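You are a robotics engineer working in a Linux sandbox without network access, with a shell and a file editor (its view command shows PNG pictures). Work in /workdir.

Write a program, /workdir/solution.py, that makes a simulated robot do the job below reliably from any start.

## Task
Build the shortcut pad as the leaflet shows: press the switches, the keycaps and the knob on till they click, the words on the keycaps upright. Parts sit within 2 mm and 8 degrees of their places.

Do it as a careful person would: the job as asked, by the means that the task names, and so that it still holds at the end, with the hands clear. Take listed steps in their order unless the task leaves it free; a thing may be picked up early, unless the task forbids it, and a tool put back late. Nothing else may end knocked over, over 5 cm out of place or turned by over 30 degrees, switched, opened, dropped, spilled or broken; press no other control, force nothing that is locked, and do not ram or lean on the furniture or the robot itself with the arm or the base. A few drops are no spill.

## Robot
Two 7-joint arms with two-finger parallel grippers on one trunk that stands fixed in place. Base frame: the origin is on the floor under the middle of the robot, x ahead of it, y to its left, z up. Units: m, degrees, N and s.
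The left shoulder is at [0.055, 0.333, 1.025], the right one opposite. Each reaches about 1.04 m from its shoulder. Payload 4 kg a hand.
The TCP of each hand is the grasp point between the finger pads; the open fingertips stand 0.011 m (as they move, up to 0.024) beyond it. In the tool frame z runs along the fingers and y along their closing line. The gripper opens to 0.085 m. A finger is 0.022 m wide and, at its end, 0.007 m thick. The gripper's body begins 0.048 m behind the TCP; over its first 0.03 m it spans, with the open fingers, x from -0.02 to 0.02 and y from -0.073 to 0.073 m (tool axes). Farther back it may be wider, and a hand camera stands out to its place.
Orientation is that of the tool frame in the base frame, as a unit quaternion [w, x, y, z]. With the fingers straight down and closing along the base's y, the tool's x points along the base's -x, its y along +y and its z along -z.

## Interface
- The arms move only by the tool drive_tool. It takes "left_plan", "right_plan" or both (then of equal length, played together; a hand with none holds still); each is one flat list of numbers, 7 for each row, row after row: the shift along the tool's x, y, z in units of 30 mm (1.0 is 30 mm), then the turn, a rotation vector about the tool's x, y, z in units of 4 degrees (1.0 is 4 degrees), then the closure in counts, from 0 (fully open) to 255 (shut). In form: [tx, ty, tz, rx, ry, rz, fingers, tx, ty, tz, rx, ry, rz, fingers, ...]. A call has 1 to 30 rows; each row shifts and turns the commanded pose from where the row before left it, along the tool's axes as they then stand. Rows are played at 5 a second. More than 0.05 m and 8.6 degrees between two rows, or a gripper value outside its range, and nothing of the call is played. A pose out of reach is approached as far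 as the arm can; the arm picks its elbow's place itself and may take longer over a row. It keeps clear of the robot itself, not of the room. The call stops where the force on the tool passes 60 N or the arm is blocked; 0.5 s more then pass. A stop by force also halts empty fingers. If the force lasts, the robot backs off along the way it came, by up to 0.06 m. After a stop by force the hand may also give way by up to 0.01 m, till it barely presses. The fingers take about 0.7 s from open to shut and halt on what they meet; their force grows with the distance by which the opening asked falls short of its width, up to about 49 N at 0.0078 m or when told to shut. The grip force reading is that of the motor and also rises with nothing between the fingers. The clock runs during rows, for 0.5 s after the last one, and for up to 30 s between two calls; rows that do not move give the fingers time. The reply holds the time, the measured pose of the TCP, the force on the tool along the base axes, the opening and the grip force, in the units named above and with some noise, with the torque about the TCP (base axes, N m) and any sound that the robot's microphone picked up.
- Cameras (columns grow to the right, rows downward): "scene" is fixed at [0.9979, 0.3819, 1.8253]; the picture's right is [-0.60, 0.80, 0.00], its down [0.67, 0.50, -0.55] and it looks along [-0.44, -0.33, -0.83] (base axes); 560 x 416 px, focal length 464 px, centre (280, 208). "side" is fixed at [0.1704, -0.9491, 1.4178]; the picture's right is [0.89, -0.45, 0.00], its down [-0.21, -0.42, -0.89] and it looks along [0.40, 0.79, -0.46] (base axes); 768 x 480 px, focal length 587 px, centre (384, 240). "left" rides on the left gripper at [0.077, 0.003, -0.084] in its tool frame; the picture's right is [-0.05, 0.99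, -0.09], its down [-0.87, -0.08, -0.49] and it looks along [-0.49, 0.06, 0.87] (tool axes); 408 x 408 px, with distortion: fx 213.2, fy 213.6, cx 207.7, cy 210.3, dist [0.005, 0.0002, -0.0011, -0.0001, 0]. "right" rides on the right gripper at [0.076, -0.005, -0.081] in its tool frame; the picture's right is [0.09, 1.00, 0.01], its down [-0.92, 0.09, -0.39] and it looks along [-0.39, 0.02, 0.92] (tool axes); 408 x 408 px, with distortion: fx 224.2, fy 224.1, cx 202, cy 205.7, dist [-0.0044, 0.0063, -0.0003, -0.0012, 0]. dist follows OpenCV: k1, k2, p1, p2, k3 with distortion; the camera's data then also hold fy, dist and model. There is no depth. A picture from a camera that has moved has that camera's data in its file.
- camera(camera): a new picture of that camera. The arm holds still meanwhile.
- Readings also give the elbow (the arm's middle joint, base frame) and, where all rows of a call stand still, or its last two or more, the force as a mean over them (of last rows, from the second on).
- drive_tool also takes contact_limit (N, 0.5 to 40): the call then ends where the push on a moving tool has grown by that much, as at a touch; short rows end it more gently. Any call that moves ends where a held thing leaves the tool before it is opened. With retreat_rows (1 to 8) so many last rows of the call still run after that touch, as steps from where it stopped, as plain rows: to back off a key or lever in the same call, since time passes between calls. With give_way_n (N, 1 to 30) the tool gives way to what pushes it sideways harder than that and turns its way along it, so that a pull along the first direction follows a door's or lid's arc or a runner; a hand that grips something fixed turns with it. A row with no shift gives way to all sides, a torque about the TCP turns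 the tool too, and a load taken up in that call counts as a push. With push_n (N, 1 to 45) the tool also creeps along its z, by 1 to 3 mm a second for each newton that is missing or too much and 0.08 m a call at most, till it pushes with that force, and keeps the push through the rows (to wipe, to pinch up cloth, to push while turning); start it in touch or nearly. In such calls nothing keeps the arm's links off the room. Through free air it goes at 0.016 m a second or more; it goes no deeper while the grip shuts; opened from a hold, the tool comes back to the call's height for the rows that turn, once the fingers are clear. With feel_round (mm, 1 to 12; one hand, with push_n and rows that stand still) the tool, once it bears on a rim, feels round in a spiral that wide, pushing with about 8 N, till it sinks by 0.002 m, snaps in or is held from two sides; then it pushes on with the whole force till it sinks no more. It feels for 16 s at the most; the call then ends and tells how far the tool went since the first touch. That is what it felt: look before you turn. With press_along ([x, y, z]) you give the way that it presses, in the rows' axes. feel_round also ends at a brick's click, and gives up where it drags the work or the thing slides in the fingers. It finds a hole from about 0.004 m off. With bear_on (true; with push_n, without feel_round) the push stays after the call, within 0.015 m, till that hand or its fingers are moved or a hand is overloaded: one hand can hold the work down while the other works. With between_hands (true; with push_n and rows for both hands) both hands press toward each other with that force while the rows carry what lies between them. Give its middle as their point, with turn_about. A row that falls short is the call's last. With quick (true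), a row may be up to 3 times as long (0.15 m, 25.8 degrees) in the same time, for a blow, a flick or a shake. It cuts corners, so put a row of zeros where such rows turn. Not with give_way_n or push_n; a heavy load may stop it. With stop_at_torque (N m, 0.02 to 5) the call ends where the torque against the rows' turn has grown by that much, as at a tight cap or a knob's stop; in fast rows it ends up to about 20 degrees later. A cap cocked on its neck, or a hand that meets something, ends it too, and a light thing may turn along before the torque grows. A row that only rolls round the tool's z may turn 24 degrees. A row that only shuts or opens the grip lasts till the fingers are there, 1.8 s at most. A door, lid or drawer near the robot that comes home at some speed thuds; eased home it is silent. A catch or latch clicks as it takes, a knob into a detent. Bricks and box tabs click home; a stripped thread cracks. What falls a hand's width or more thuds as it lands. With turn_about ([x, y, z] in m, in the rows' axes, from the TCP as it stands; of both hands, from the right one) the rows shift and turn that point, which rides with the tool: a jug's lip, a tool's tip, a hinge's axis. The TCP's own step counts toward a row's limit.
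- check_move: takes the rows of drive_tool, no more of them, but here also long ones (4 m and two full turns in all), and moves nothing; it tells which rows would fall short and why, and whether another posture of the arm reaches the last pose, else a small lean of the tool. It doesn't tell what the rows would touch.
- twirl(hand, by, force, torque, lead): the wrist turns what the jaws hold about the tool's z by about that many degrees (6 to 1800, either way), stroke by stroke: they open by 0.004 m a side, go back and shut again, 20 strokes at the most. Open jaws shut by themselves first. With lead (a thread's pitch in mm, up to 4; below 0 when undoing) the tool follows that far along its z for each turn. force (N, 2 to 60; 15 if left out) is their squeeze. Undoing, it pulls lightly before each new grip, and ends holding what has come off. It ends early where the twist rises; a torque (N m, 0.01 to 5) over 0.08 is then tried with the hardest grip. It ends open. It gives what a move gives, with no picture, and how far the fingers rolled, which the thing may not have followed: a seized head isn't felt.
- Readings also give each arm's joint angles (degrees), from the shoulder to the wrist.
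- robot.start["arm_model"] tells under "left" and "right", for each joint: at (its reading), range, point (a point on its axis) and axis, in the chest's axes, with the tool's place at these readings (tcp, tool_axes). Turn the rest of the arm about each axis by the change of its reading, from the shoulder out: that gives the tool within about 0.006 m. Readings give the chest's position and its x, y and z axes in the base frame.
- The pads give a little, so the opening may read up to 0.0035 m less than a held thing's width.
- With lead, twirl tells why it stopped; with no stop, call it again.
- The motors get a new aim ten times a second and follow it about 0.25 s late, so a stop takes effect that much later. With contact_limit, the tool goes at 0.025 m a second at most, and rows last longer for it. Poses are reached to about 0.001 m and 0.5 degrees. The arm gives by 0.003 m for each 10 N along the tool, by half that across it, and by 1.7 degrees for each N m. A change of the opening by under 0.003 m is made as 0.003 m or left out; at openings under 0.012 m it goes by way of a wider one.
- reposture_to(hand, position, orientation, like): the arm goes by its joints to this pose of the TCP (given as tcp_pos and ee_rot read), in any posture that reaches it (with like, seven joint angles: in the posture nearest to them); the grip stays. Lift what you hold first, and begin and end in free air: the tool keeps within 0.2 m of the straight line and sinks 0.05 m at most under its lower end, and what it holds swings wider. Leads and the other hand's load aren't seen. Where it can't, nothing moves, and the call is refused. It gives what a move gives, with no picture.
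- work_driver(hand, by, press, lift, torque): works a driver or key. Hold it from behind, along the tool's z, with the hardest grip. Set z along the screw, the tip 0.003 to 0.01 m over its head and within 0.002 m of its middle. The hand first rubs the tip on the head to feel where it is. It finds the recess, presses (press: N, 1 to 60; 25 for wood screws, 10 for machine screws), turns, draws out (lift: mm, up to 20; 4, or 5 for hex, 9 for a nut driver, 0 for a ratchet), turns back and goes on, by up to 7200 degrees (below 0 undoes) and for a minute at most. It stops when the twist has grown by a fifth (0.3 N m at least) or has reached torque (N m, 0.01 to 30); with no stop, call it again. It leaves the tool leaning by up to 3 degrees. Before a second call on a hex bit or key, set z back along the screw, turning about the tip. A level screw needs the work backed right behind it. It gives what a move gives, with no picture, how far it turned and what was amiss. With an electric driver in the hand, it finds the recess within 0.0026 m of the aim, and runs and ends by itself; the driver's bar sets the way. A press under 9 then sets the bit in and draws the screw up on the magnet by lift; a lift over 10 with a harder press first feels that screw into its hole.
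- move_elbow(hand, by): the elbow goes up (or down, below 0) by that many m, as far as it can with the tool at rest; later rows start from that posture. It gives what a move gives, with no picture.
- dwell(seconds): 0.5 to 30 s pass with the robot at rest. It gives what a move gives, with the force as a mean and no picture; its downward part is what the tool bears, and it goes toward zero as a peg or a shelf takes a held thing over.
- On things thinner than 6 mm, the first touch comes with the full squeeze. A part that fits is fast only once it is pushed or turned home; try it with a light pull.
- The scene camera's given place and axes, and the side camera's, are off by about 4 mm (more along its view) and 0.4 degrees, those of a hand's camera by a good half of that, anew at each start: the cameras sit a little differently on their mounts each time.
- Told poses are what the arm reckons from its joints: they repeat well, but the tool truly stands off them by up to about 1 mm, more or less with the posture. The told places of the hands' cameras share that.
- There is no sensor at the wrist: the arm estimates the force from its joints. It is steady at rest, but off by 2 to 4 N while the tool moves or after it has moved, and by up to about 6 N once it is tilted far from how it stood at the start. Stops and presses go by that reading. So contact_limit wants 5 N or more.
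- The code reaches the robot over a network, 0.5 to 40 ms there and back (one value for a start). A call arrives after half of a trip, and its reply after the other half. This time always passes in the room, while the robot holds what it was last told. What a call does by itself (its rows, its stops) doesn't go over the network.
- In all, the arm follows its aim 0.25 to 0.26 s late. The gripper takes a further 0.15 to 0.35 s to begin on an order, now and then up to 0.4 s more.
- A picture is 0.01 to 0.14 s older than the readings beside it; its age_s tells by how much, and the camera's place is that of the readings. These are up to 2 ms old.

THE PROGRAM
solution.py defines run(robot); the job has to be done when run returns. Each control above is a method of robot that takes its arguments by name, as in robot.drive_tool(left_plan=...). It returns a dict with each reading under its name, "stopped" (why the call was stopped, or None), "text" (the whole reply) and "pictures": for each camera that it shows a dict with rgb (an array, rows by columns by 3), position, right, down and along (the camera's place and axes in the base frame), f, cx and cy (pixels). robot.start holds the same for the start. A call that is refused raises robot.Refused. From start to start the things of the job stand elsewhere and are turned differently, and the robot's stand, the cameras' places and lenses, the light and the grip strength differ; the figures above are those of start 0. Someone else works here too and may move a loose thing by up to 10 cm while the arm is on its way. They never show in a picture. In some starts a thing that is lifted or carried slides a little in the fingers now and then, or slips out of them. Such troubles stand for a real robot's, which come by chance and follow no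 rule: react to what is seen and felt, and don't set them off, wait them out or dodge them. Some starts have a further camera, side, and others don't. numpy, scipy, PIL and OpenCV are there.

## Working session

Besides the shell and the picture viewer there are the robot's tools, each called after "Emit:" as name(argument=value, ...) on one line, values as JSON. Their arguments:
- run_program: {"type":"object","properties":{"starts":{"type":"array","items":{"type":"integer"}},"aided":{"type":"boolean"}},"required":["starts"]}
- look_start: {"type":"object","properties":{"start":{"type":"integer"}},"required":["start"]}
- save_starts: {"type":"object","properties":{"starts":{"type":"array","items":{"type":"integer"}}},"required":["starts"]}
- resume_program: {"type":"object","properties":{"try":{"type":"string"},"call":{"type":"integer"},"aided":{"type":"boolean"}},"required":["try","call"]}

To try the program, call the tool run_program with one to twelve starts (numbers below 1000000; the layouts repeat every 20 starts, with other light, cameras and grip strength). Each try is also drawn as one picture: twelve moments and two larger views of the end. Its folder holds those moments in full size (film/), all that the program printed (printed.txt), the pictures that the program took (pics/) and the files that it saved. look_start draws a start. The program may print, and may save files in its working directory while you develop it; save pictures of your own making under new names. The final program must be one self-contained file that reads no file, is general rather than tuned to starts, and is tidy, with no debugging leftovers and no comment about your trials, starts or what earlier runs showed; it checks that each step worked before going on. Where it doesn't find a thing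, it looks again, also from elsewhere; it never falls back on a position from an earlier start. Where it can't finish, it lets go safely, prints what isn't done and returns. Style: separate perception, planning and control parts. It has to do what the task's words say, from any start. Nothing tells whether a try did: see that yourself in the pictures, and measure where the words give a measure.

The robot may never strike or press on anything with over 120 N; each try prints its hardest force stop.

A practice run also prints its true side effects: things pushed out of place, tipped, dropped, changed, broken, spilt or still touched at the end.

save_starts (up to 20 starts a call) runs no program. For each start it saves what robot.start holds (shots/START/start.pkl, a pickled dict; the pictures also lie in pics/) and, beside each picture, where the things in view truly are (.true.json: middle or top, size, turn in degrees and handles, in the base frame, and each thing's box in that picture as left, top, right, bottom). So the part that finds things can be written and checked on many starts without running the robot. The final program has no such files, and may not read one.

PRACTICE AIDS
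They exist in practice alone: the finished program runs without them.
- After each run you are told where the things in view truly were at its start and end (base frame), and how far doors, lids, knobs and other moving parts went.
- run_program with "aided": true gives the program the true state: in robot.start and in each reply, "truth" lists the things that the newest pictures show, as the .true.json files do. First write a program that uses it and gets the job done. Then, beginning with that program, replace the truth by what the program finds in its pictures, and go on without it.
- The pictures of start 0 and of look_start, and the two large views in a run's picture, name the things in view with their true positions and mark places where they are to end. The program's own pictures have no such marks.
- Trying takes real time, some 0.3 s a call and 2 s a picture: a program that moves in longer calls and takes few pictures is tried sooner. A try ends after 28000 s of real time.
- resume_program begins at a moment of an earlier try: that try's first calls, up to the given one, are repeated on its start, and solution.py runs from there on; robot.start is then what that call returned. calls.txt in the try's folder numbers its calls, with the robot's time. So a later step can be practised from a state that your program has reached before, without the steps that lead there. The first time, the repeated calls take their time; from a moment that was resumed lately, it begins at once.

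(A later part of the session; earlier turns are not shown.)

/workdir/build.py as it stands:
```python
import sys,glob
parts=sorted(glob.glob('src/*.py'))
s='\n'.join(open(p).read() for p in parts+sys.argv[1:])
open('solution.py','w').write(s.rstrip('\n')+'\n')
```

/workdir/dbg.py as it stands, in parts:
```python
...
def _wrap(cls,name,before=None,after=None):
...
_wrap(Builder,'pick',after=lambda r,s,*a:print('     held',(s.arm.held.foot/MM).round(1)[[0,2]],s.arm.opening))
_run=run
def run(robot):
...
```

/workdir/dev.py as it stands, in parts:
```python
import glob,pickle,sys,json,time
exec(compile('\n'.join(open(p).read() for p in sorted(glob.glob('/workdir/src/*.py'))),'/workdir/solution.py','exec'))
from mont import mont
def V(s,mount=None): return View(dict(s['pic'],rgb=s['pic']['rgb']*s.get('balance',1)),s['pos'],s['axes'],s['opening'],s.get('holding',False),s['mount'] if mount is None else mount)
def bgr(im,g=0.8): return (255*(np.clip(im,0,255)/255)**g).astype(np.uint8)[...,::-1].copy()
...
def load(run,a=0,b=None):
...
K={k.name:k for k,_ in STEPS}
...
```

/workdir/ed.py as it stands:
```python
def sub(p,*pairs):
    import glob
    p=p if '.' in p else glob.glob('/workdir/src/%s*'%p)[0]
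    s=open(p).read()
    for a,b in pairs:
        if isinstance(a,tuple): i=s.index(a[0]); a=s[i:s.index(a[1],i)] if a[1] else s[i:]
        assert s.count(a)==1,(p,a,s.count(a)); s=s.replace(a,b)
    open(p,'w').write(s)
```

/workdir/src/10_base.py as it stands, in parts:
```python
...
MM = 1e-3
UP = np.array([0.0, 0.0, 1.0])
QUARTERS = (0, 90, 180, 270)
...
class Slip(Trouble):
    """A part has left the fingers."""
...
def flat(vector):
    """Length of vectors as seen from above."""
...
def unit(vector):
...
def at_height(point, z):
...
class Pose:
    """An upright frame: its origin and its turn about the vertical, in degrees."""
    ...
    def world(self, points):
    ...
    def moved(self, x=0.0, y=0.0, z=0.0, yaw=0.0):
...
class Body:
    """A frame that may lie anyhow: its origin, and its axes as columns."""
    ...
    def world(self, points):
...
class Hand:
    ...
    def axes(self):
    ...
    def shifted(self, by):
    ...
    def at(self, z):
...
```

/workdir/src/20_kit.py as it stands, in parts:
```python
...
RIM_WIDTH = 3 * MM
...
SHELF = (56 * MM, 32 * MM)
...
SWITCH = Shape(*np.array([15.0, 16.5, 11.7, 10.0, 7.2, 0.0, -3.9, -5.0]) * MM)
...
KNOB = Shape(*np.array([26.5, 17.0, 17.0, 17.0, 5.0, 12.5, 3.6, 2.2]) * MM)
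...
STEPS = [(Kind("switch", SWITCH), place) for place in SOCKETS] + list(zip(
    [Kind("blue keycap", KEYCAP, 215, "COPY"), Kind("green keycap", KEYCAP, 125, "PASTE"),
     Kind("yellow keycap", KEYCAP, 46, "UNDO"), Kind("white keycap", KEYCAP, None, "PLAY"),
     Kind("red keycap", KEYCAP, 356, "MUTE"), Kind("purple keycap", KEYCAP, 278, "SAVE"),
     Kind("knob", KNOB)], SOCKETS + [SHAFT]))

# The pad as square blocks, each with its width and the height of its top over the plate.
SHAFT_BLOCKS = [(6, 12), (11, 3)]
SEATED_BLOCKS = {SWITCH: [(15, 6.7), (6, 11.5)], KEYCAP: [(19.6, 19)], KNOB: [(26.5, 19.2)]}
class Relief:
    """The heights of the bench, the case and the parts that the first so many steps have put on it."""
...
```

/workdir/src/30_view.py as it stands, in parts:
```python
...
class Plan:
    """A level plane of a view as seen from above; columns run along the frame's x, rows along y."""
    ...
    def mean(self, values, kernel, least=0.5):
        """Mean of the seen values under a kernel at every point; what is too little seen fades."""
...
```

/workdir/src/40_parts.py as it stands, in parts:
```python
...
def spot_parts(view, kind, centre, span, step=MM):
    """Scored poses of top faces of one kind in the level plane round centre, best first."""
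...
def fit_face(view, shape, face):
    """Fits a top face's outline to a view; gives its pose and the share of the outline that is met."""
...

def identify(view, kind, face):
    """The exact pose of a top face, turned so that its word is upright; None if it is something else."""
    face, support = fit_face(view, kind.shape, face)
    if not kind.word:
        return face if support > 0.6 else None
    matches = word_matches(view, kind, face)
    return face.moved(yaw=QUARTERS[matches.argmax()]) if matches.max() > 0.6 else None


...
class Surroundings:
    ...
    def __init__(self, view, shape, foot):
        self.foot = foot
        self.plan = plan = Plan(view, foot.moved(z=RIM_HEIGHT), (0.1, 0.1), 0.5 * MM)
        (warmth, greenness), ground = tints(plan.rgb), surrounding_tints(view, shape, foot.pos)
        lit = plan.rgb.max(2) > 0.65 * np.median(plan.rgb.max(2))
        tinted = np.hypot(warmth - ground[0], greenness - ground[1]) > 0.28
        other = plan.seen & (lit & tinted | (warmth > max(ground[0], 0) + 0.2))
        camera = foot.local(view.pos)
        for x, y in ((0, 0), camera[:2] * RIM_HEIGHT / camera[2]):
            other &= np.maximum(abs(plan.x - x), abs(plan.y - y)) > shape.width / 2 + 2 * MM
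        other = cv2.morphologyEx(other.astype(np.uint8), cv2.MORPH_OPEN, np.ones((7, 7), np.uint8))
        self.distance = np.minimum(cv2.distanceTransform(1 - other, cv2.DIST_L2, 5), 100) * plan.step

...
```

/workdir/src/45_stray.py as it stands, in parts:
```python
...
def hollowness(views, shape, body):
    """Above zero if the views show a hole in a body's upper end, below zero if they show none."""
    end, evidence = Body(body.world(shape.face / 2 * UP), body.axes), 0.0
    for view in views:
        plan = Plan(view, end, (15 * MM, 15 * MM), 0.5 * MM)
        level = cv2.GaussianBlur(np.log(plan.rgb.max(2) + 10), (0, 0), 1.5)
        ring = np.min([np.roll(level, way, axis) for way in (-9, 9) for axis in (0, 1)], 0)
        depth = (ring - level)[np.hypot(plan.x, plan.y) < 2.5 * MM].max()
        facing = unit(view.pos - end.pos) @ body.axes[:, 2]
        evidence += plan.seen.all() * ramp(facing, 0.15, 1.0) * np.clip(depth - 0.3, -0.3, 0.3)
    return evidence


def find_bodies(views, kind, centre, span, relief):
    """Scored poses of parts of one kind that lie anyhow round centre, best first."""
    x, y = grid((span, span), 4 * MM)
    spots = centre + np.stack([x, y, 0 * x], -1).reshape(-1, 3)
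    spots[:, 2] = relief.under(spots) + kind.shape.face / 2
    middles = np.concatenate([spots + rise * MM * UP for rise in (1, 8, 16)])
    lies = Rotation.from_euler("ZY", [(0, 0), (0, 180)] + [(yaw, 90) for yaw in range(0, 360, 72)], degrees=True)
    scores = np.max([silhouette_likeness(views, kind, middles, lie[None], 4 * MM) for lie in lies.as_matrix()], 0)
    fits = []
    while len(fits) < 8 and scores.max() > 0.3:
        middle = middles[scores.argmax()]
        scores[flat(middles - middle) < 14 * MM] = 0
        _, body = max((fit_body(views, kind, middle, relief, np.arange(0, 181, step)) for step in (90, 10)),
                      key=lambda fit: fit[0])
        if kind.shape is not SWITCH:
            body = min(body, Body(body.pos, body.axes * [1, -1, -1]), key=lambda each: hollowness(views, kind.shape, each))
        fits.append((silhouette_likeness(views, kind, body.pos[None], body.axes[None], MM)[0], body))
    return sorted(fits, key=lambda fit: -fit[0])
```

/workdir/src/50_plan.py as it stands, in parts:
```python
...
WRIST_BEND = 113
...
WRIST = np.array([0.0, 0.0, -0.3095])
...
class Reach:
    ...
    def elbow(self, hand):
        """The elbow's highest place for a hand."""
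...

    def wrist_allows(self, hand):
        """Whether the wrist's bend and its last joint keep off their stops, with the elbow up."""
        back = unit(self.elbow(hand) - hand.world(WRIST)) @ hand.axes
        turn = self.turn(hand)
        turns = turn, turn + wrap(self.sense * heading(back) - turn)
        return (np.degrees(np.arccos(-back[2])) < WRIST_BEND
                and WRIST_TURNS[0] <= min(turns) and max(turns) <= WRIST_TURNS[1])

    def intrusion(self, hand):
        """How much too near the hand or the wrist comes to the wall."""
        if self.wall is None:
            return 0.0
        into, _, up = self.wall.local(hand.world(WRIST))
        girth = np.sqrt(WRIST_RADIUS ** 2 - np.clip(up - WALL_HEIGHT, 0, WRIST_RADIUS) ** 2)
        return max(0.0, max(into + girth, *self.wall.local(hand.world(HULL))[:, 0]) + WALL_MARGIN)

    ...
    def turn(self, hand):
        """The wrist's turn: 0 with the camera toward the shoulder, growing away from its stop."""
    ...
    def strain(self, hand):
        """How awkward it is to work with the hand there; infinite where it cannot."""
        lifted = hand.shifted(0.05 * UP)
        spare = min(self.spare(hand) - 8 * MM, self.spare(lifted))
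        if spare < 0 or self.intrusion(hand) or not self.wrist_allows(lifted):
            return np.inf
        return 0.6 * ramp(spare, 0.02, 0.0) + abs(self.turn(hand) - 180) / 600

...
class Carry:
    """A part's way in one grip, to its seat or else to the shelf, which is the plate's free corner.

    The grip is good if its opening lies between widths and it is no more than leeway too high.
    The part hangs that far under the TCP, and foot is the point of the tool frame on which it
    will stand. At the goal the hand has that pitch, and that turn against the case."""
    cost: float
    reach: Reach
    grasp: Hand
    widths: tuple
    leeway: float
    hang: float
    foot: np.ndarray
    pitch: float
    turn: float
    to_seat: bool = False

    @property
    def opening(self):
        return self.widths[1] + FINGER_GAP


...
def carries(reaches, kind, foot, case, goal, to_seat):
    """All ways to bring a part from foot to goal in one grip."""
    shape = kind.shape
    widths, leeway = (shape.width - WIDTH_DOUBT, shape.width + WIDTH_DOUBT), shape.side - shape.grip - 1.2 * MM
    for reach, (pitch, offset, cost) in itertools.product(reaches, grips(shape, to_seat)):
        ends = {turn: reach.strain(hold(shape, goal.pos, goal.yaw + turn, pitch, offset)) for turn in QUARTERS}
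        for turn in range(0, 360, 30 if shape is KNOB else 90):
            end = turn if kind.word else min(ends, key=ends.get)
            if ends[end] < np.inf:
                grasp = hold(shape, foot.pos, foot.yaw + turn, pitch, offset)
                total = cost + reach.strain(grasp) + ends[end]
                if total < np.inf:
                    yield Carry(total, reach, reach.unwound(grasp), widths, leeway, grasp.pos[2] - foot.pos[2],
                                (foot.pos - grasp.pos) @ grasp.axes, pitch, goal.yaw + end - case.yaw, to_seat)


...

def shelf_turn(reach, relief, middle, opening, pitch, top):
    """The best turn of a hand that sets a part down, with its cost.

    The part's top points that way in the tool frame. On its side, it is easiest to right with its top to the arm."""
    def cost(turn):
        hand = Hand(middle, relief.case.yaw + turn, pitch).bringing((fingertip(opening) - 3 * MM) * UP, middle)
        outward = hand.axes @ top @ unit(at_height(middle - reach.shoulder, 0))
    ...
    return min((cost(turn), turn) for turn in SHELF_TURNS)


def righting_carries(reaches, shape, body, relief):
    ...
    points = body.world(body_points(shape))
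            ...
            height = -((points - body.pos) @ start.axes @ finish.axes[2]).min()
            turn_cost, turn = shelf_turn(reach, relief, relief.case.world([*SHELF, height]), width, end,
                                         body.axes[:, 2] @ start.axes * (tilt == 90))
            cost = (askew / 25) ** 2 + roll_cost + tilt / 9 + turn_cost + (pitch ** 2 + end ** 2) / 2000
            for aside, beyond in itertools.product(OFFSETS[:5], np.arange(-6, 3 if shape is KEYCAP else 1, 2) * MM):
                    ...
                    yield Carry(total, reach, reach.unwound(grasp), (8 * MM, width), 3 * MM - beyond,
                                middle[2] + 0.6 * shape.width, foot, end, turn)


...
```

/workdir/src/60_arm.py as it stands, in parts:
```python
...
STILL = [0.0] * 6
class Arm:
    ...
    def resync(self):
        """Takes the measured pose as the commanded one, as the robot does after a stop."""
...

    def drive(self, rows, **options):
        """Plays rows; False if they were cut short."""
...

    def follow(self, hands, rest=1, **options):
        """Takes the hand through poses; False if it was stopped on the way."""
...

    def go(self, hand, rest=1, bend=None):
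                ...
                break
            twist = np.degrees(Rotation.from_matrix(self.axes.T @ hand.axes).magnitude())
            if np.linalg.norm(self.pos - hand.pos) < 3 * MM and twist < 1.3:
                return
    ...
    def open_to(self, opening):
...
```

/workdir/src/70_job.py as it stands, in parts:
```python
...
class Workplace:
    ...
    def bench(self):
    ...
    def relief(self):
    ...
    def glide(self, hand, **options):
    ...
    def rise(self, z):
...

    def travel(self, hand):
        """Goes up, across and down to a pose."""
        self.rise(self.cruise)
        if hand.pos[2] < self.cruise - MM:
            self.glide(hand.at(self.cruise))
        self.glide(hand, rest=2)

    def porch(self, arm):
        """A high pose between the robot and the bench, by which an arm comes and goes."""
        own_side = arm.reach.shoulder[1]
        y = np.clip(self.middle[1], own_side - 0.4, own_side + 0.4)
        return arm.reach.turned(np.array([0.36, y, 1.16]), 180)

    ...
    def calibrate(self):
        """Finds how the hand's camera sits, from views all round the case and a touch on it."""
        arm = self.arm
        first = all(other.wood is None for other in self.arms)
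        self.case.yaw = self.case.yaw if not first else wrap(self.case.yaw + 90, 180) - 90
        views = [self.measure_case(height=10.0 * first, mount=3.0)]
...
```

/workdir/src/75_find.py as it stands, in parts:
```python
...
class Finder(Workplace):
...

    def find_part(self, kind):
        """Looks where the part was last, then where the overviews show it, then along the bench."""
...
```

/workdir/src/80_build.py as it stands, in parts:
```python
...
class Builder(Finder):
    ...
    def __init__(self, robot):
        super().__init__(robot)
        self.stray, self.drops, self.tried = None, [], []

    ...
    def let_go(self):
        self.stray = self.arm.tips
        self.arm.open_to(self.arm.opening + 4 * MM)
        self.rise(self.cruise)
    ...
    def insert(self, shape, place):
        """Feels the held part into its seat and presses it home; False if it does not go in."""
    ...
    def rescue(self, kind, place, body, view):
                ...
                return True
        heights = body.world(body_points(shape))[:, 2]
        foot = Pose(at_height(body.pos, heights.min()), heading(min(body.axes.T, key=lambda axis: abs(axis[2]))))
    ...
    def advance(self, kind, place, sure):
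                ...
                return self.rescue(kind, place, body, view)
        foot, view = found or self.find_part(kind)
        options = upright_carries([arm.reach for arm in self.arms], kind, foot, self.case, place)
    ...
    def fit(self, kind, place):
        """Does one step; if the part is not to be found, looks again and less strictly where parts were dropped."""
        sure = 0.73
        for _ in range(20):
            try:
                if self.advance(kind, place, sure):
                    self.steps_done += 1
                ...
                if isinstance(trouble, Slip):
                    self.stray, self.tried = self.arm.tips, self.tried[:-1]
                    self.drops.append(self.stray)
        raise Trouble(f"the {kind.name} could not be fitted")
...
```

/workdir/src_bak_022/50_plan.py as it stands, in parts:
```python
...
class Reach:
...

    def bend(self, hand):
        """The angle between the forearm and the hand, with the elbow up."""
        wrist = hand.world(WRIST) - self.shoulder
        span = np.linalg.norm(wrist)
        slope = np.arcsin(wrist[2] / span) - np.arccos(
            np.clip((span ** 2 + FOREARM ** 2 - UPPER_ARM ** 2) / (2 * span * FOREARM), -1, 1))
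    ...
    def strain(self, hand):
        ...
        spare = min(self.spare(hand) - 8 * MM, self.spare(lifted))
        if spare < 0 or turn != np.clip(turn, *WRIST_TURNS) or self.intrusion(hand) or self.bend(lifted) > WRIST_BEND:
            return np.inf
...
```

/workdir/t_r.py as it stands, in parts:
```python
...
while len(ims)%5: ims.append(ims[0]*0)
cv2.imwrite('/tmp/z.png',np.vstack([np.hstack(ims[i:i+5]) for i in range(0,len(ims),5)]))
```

```bash
cd /workdir && cat > /tmp/e.py <<'EOF'
import sys; sys.path.insert(0,'/workdir')
from ed import sub
sub('50',(('    def wrist_allows','    def intrusion'),'''    def bend(self, hand):
        """The angle between the forearm and the hand."""
        return np.degrees(np.arccos(unit(hand.world(WRIST) - self.elbow(hand)) @ hand.axes[:, 2]))

'''),('not self.wrist_allows(lifted)','self.bend(lifted) > WRIST_BEND'))
sub('60',(('    def drive(self','    def follow'),'''    def heed(self, reply, pushed=False):
        """Takes in the reply to a move, with its sounds and slips; False if the move was cut short."""
        self.reply = reply
        self.snaps += sum(line.startswith("heard") and ("snap" in line or "click" in line)
                          for line in reply["text"].splitlines())
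        short = bool(reply["stopped"]) or "out of reach" in reply["text"]
        if short or pushed:
            self.resync()
        if self.held and (self.slipped or self.opening < 5 * MM):
            load, self.held = self.held, None
            self.drive([STILL] * 3)
            self.held = load if self.opening > 8 * MM else None
            raise Slip("the part slipped in the fingers")
        return not short

    def drive(self, rows, **options):
        """Plays rows; False if they were cut short."""
        for first in range(0, len(rows), 30):
            plan = [float(value) for row in rows[first:first + 30] for value in (*row, self.counts)]
            if not self.heed(self.robot.drive_tool(**{self.side + "_plan": plan}, **options), "push_n" in options):
                return False
        return True

    def lift_elbow(self):
        """Takes the elbow up again if it has sunk toward the things on the bench."""
        sag = self.reach.elbow(self.aim)[2] - self.reply[self.side + "_elbow"][2]
        if sag > 0.05:
            self.heed(self.robot.move_elbow(hand=self.side, by=float(sag)))

'''),
('''                break
            twist = np.degrees''','''                break
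            self.lift_elbow()
            twist = np.degrees'''))
sub('70',(('    def travel','    def porch'),'''    def travel(self, hand):
        """Goes up, across and down to a pose; a steeply pitched hand straightens to turn."""
        self.rise(self.cruise)
        ends = self.arm.aim, hand.at(max(self.cruise, hand.pos[2]))
        for end in ends:
            if abs(end.pitch) > 24 and abs(ends[0].yaw - ends[1].yaw) > 30:
                self.glide(replace(end, pitch=np.copysign(12, end.pitch)).shifted(6 * MM * UP))
        if hand.pos[2] < self.cruise - MM:
            self.glide(ends[1])
        self.glide(hand, rest=2)

'''))
sub('40',('''        other = cv2.morphologyEx(''','''        for kind in UNTINTED:
            for _, face in spot_parts(view, kind, foot.pos + kind.shape.face * UP, 0.12):
                if flat(face.pos - foot.pos) > 0.8 * shape.width:
                    other |= flat(plan.points - face.pos) < KNOB.width / 2 - RIM_WIDTH
        other = cv2.morphologyEx('''))
sub('20',('\n# The pad as square','UNTINTED = [kind for kind, _ in STEPS if kind.hue is None and kind.shape is not SWITCH]\n\n# The pad as square'))
sub('dbg.py',("_run=run","_wrap(Arm,'lift_elbow',lambda s:(lambda g:g>.05 and print('   !! sag %.3f'%g,s.aim.pitch))(s.reach.elbow(s.aim)[2]-s.reply[s.side+'_elbow'][2]))\n_run=run"))
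EOF
python3 /tmp/e.py; python3 t_r.py 022_43:130:-128,15 022_43:184:-133,2; cat > t_h.py <<'EOF'
from dev import *
import os
# side-lying caps/knobs: (run, last shot, xy, program's judgement was right)
L=[('021_43',230,(56,29),0),('022_51',68,(-114,-24),0),('022_51',187,(-33,-128),0),('022_52',199,(54,35),0),('021_43',251,(57,33),1),('021_45',109,(-161,11),1),('022_43',107,(54,32),1),('022_43',158,(-3,27),1),('022_51',87,(59,34),1),('022_51',206,(58,34),1),('022_52',211,(56,35),1),('022_52',238,(56,35),1),('022_51',227,(56,-34),1)]
if not os.path.exists('data/sides.pkl'):
    D=[]
    for run,n,p,ok in L:
        run=run.replace('_','_start'); S=load(run,n-4,n+1); vs=[V(s) for s in S]; c=Pose(*S[0]['case']); k=K[S[0]['kind']]
        b=find_bodies(vs,k,c.world(np.array([*p,0])*MM),0.03,Relief(c,S[0]['done']))[0][1]
        D.append((run,n,k.name,b.pos,b.axes*([1,1,1] if ok else [1,-1,-1])))
    pickle.dump(D,open('data/sides.pkl','wb'))
rows=[]
for run,n,k,pos,ax in pickle.load(open('data/sides.pkl','rb')):
    vs=[V(s) for s in load(run,n-4,n+1)]; sh=K[k].shape
    print(run[-2:],n,k[:3],'top %.2f foot %.2f'%tuple(hollowness(vs,sh,Body(pos,ax*[1,s,s])) for s in (1,-1)),end=' | ')
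    row=[]
    for s in (1,-1):
        b=Body(pos,ax*[1,s,s]); end=Body(b.world(sh.face/2*UP),b.axes)
        for v in sorted(vs,key=lambda v:-unit(v.pos-end.pos)@b.axes[:,2])[:2]:
            im=bgr(Plan(v,end,(.026,.026),.25*MM).rgb); cv2.putText(im,'%.2f'%(unit(v.pos-end.pos)@b.axes[:,2]),(0,10),0,.35,(0,255,255)); row.append(im)
    rows.append(np.hstack(row+[row[0][:,:8]*0]))
while len(rows)%3: rows.append(rows[0]*0)
cv2.imwrite('/tmp/z.png',np.vstack([np.hstack(rows[i:i+3]) for i in range(0,len(rows),3)]))
EOF
python3 t_h.py
```

```text
022_43:130:-128,15 0.95 tilt 4 R 24 > 27 turn 270 cost 3.1+1.2 open 28 lee 3.0 t 1.0 2.2
022_43:184:-133,2 1.00 tilt 0 R 0 > 0 turn 270 cost 1.1+8.0 open 27 lee 7.0 t 2.9 2.6
43 230 blu top 0.00 foot -0.06 | 51 68 blu top -0.05 foot -0.11 | 51 187 pur top 0.00 foot -0.10 | 52 199 red top 0.00 foot -0.01 | 43 251 blu top -0.08 foot 0.08 | 45 109 yel top -0.06 foot -0.05 | 43 107 blu top -0.10 foot 0.06 | 43 158 yel top -0.18 foot -0.03 | 51 87 blu top -0.05 foot 0.05 | 51 206 pur top -0.06 foot 0.03 | 52 211 red top 0.00 foot 0.02 | 52 238 pur top 0.00 foot 0.06 | 51 227 kno top -0.09 foot 0.13 | 
```

View /tmp/z.png

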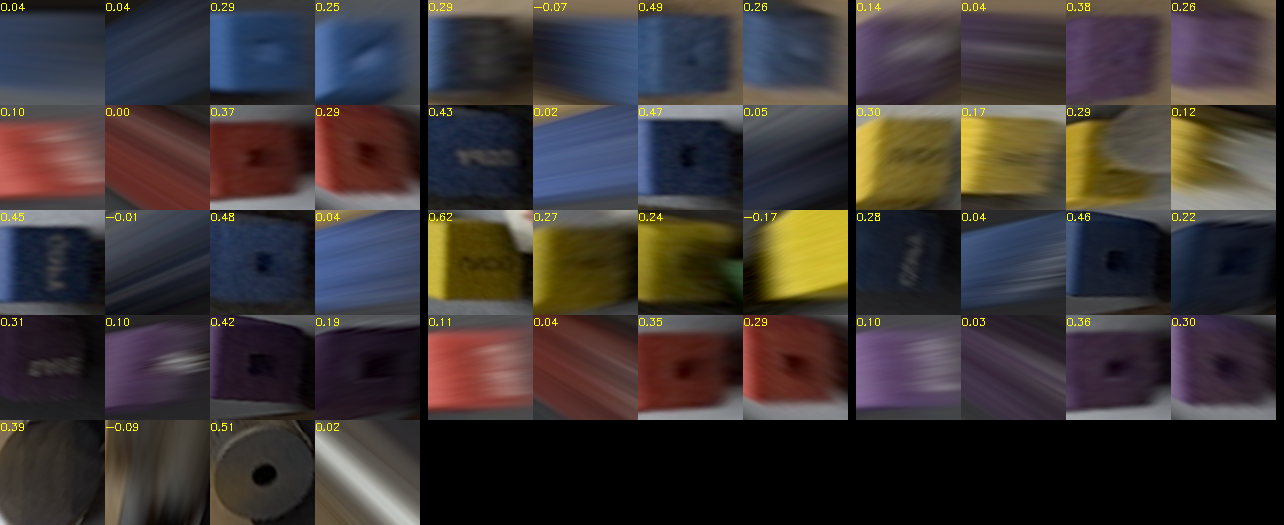

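```bash
cd /workdir && cat > /tmp/t.py <<'EOF'
import sys; sys.path.insert(0,'/workdir')
from dev import *
ims=[]; k=K['switch']
def one(s,p,show):
    v=V(s); F=spot_parts(v,k,p,0.05,0.5*MM)
    if not F: return
    f,sup=fit_face(v,SWITCH,F[0][1]); pl=Plan(v,f,(.03,.03),.2*MM); r=np.maximum(abs(pl.x),abs(pl.y))/MM
    red=np.log((pl.rgb[...,0]+10)/(pl.rgb[...,1]+10)); h=(r>4.3)&(r<6)
    q=[np.median(red[h&(abs(a)<2.5*MM)&(b*sg>0)]) for a,b in((pl.x,pl.y),(pl.y,pl.x)) for sg in(1,-1)]
    if show: ims.append(bgr(pl.rgb))
    return F[0][0],sup,red[r<2.5].mean()-max(q)
for n in (84,105):
    s=load('022_start52',n,n+1)[0]; print(s['tag'],np.round(one(s,np.array([.757,-.209,.878]),1) or 0,2))
R=[]
for run in sorted(glob.glob('runs/02[02]*')):
    for i,s in enumerate([s for s in load(run[5:],0,80) if s['tag']=='inspect' and s['kind']=='switch']):
        v=V(s); r=one(s,at_height(v.pos,s['case'][0][2]-0.0038),len(ims)<7 and i==0)
        if r: R.append(r)
print(len(R)); print(np.percentile(R,[0,3,10,50],axis=0).round(2))
cv2.imwrite('/tmp/z.png',np.hstack(ims))
EOF
python3 /tmp/t.py
```

```text
inspect [ 0.43  0.57 -0.19]
measure_case 0
89
[[0.82 0.   0.65]
 [0.87 0.91 0.71]
 [0.91 0.98 0.74]
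 [0.96 1.   0.86]]
```

View /tmp/z.png

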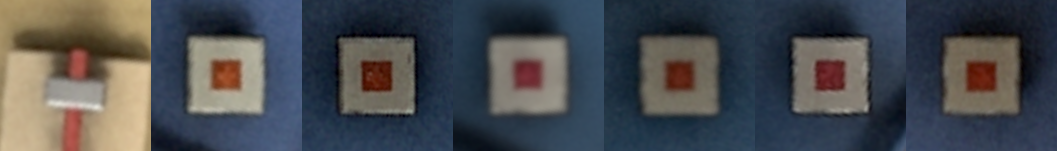

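```bash
cd /workdir && cat > /tmp/e.py <<'EOF'
import sys; sys.path.insert(0,'/workdir')
from ed import sub
sub('40',('''

def identify(''','''
def stem_contrast(view, face):
    """How much redder the middle of a face is than the reddest of its four sides."""
    spots = [face] + [face.moved(yaw=turn).moved(5.5 * MM) for turn in QUARTERS]
    red, green, _ = np.log([Plan(view, spot, (3 * MM, 3 * MM), MM).rgb.mean((0, 1)) + 10 for spot in spots]).T
    return (red - green)[0] - (red - green)[1:].max()


def identify('''),
('''    if not kind.word:
        return face if''','''    if kind.shape is SWITCH and stem_contrast(view, face) < 0.25:
        return None
    if not kind.word:
        return face if'''))
sub('45',('np.clip(depth - 0.3, -0.3, 0.3)','np.clip(depth - 0.22, -0.3, 0.3)'))
sub('50',('''    will stand. At the goal the hand has that pitch, and that turn against the case."""''','''    will stand; top is its top's direction there. At the goal the hand has that pitch, and
    that turn against the case."""'''),
('    foot: np.ndarray\n','    foot: np.ndarray\n    top: np.ndarray\n'),
('''(foot.pos - grasp.pos) @ grasp.axes, pitch, goal.yaw + end - case.yaw, to_seat)''','''(foot.pos - grasp.pos) @ grasp.axes, grasp.axes[2],
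                                pitch, goal.yaw + end - case.yaw, to_seat)'''),
('''            turn_cost, turn = shelf_turn(reach, relief, relief.case.world([*SHELF, height]), width, end,
                                         body.axes[:, 2] @ start.axes * (tilt == 90))
''','''            top = body.axes[:, 2] @ start.axes
            turn_cost, turn = shelf_turn(reach, relief, height, width, end, top * (tilt == 90))
'''),('foot, end, turn)','foot, top, end, turn)'),
('def shelf_turn(reach, relief, middle,','def shelf_turn(reach, relief, height,'),
('''    def cost(turn):
''','''    middle = relief.case.world([*SHELF, height])

    def cost(turn):
'''),('a hand that sets a part down, with its cost','a hand that sets a part down with its middle at a height, and its cost'))
sub('75',(('    def find_part','            if arm:'),'''    def find_part(self, kind, thorough):
        """Looks where the part was last, then where the overviews show it, then along the bench."""
        arms = self.arms if kind.shape is SWITCH else self.arms[::-1]
        rounds = [(None, False)] + [(arm, widely) for widely in (False, True) for arm in arms]
        for arm, widely in rounds if thorough else rounds[:2]:
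'''))
sub('80',('self.stray, self.drops, self.tried = None, [], []','self.stray, self.stray_top, self.drops, self.tried = None, UP, [], []'),
('''        self.stray = self.arm.tips
        self.arm.open_to(self.arm.opening + 4 * MM)''','''        arm = self.arm
        self.stray, self.stray_top = arm.tips, arm.axes @ arm.held.top if arm.held else UP
        arm.open_to(arm.opening + 4 * MM)'''),
('''        heights = body.world''','''        if shape is not SWITCH and body.axes[:2, 2] @ self.stray_top[:2] < -0.7:
            body = body.overturned()
        heights = body.world'''),
('self.find_part(kind)','self.find_part(kind, thorough=not self.drops)'),
('''                    self.stray, self.tried = self.arm.tips, self.tried[:-1]
''','''                    self.stray, self.stray_top, self.tried = self.arm.tips, UP, self.tried[:-1]
'''),
('''        sure = 0.73
''','''        sure = 0.73
        if kind.shape is not SWITCH:
            self.drops = []
'''))
sub('45',('Body(body.pos, body.axes * [1, -1, -1])','body.overturned()'))
sub('10',('''    @property
    def tilt''','''    def overturned(self):
        return Body(self.pos, self.axes * [1, -1, -1])

    @property
    def tilt'''))
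EOF
python3 /tmp/e.py; python3 t_r.py 022_43:130:-128,15 022_41:29:99,5; python3 build.py dbg.py;  python3 -c "import solution"
```

```text
022_43:130:-128,15 0.95 tilt 4 R 24 > 27 turn 270 cost 3.1+1.2 open 28 lee 3.0 t 0.9 2.1
022_41:29:99,5 0.89 tilt 92 R 42 > -35 turn 45 cost 7.1+0.4 open 24 lee 3.0 t 2.0 1.5
```

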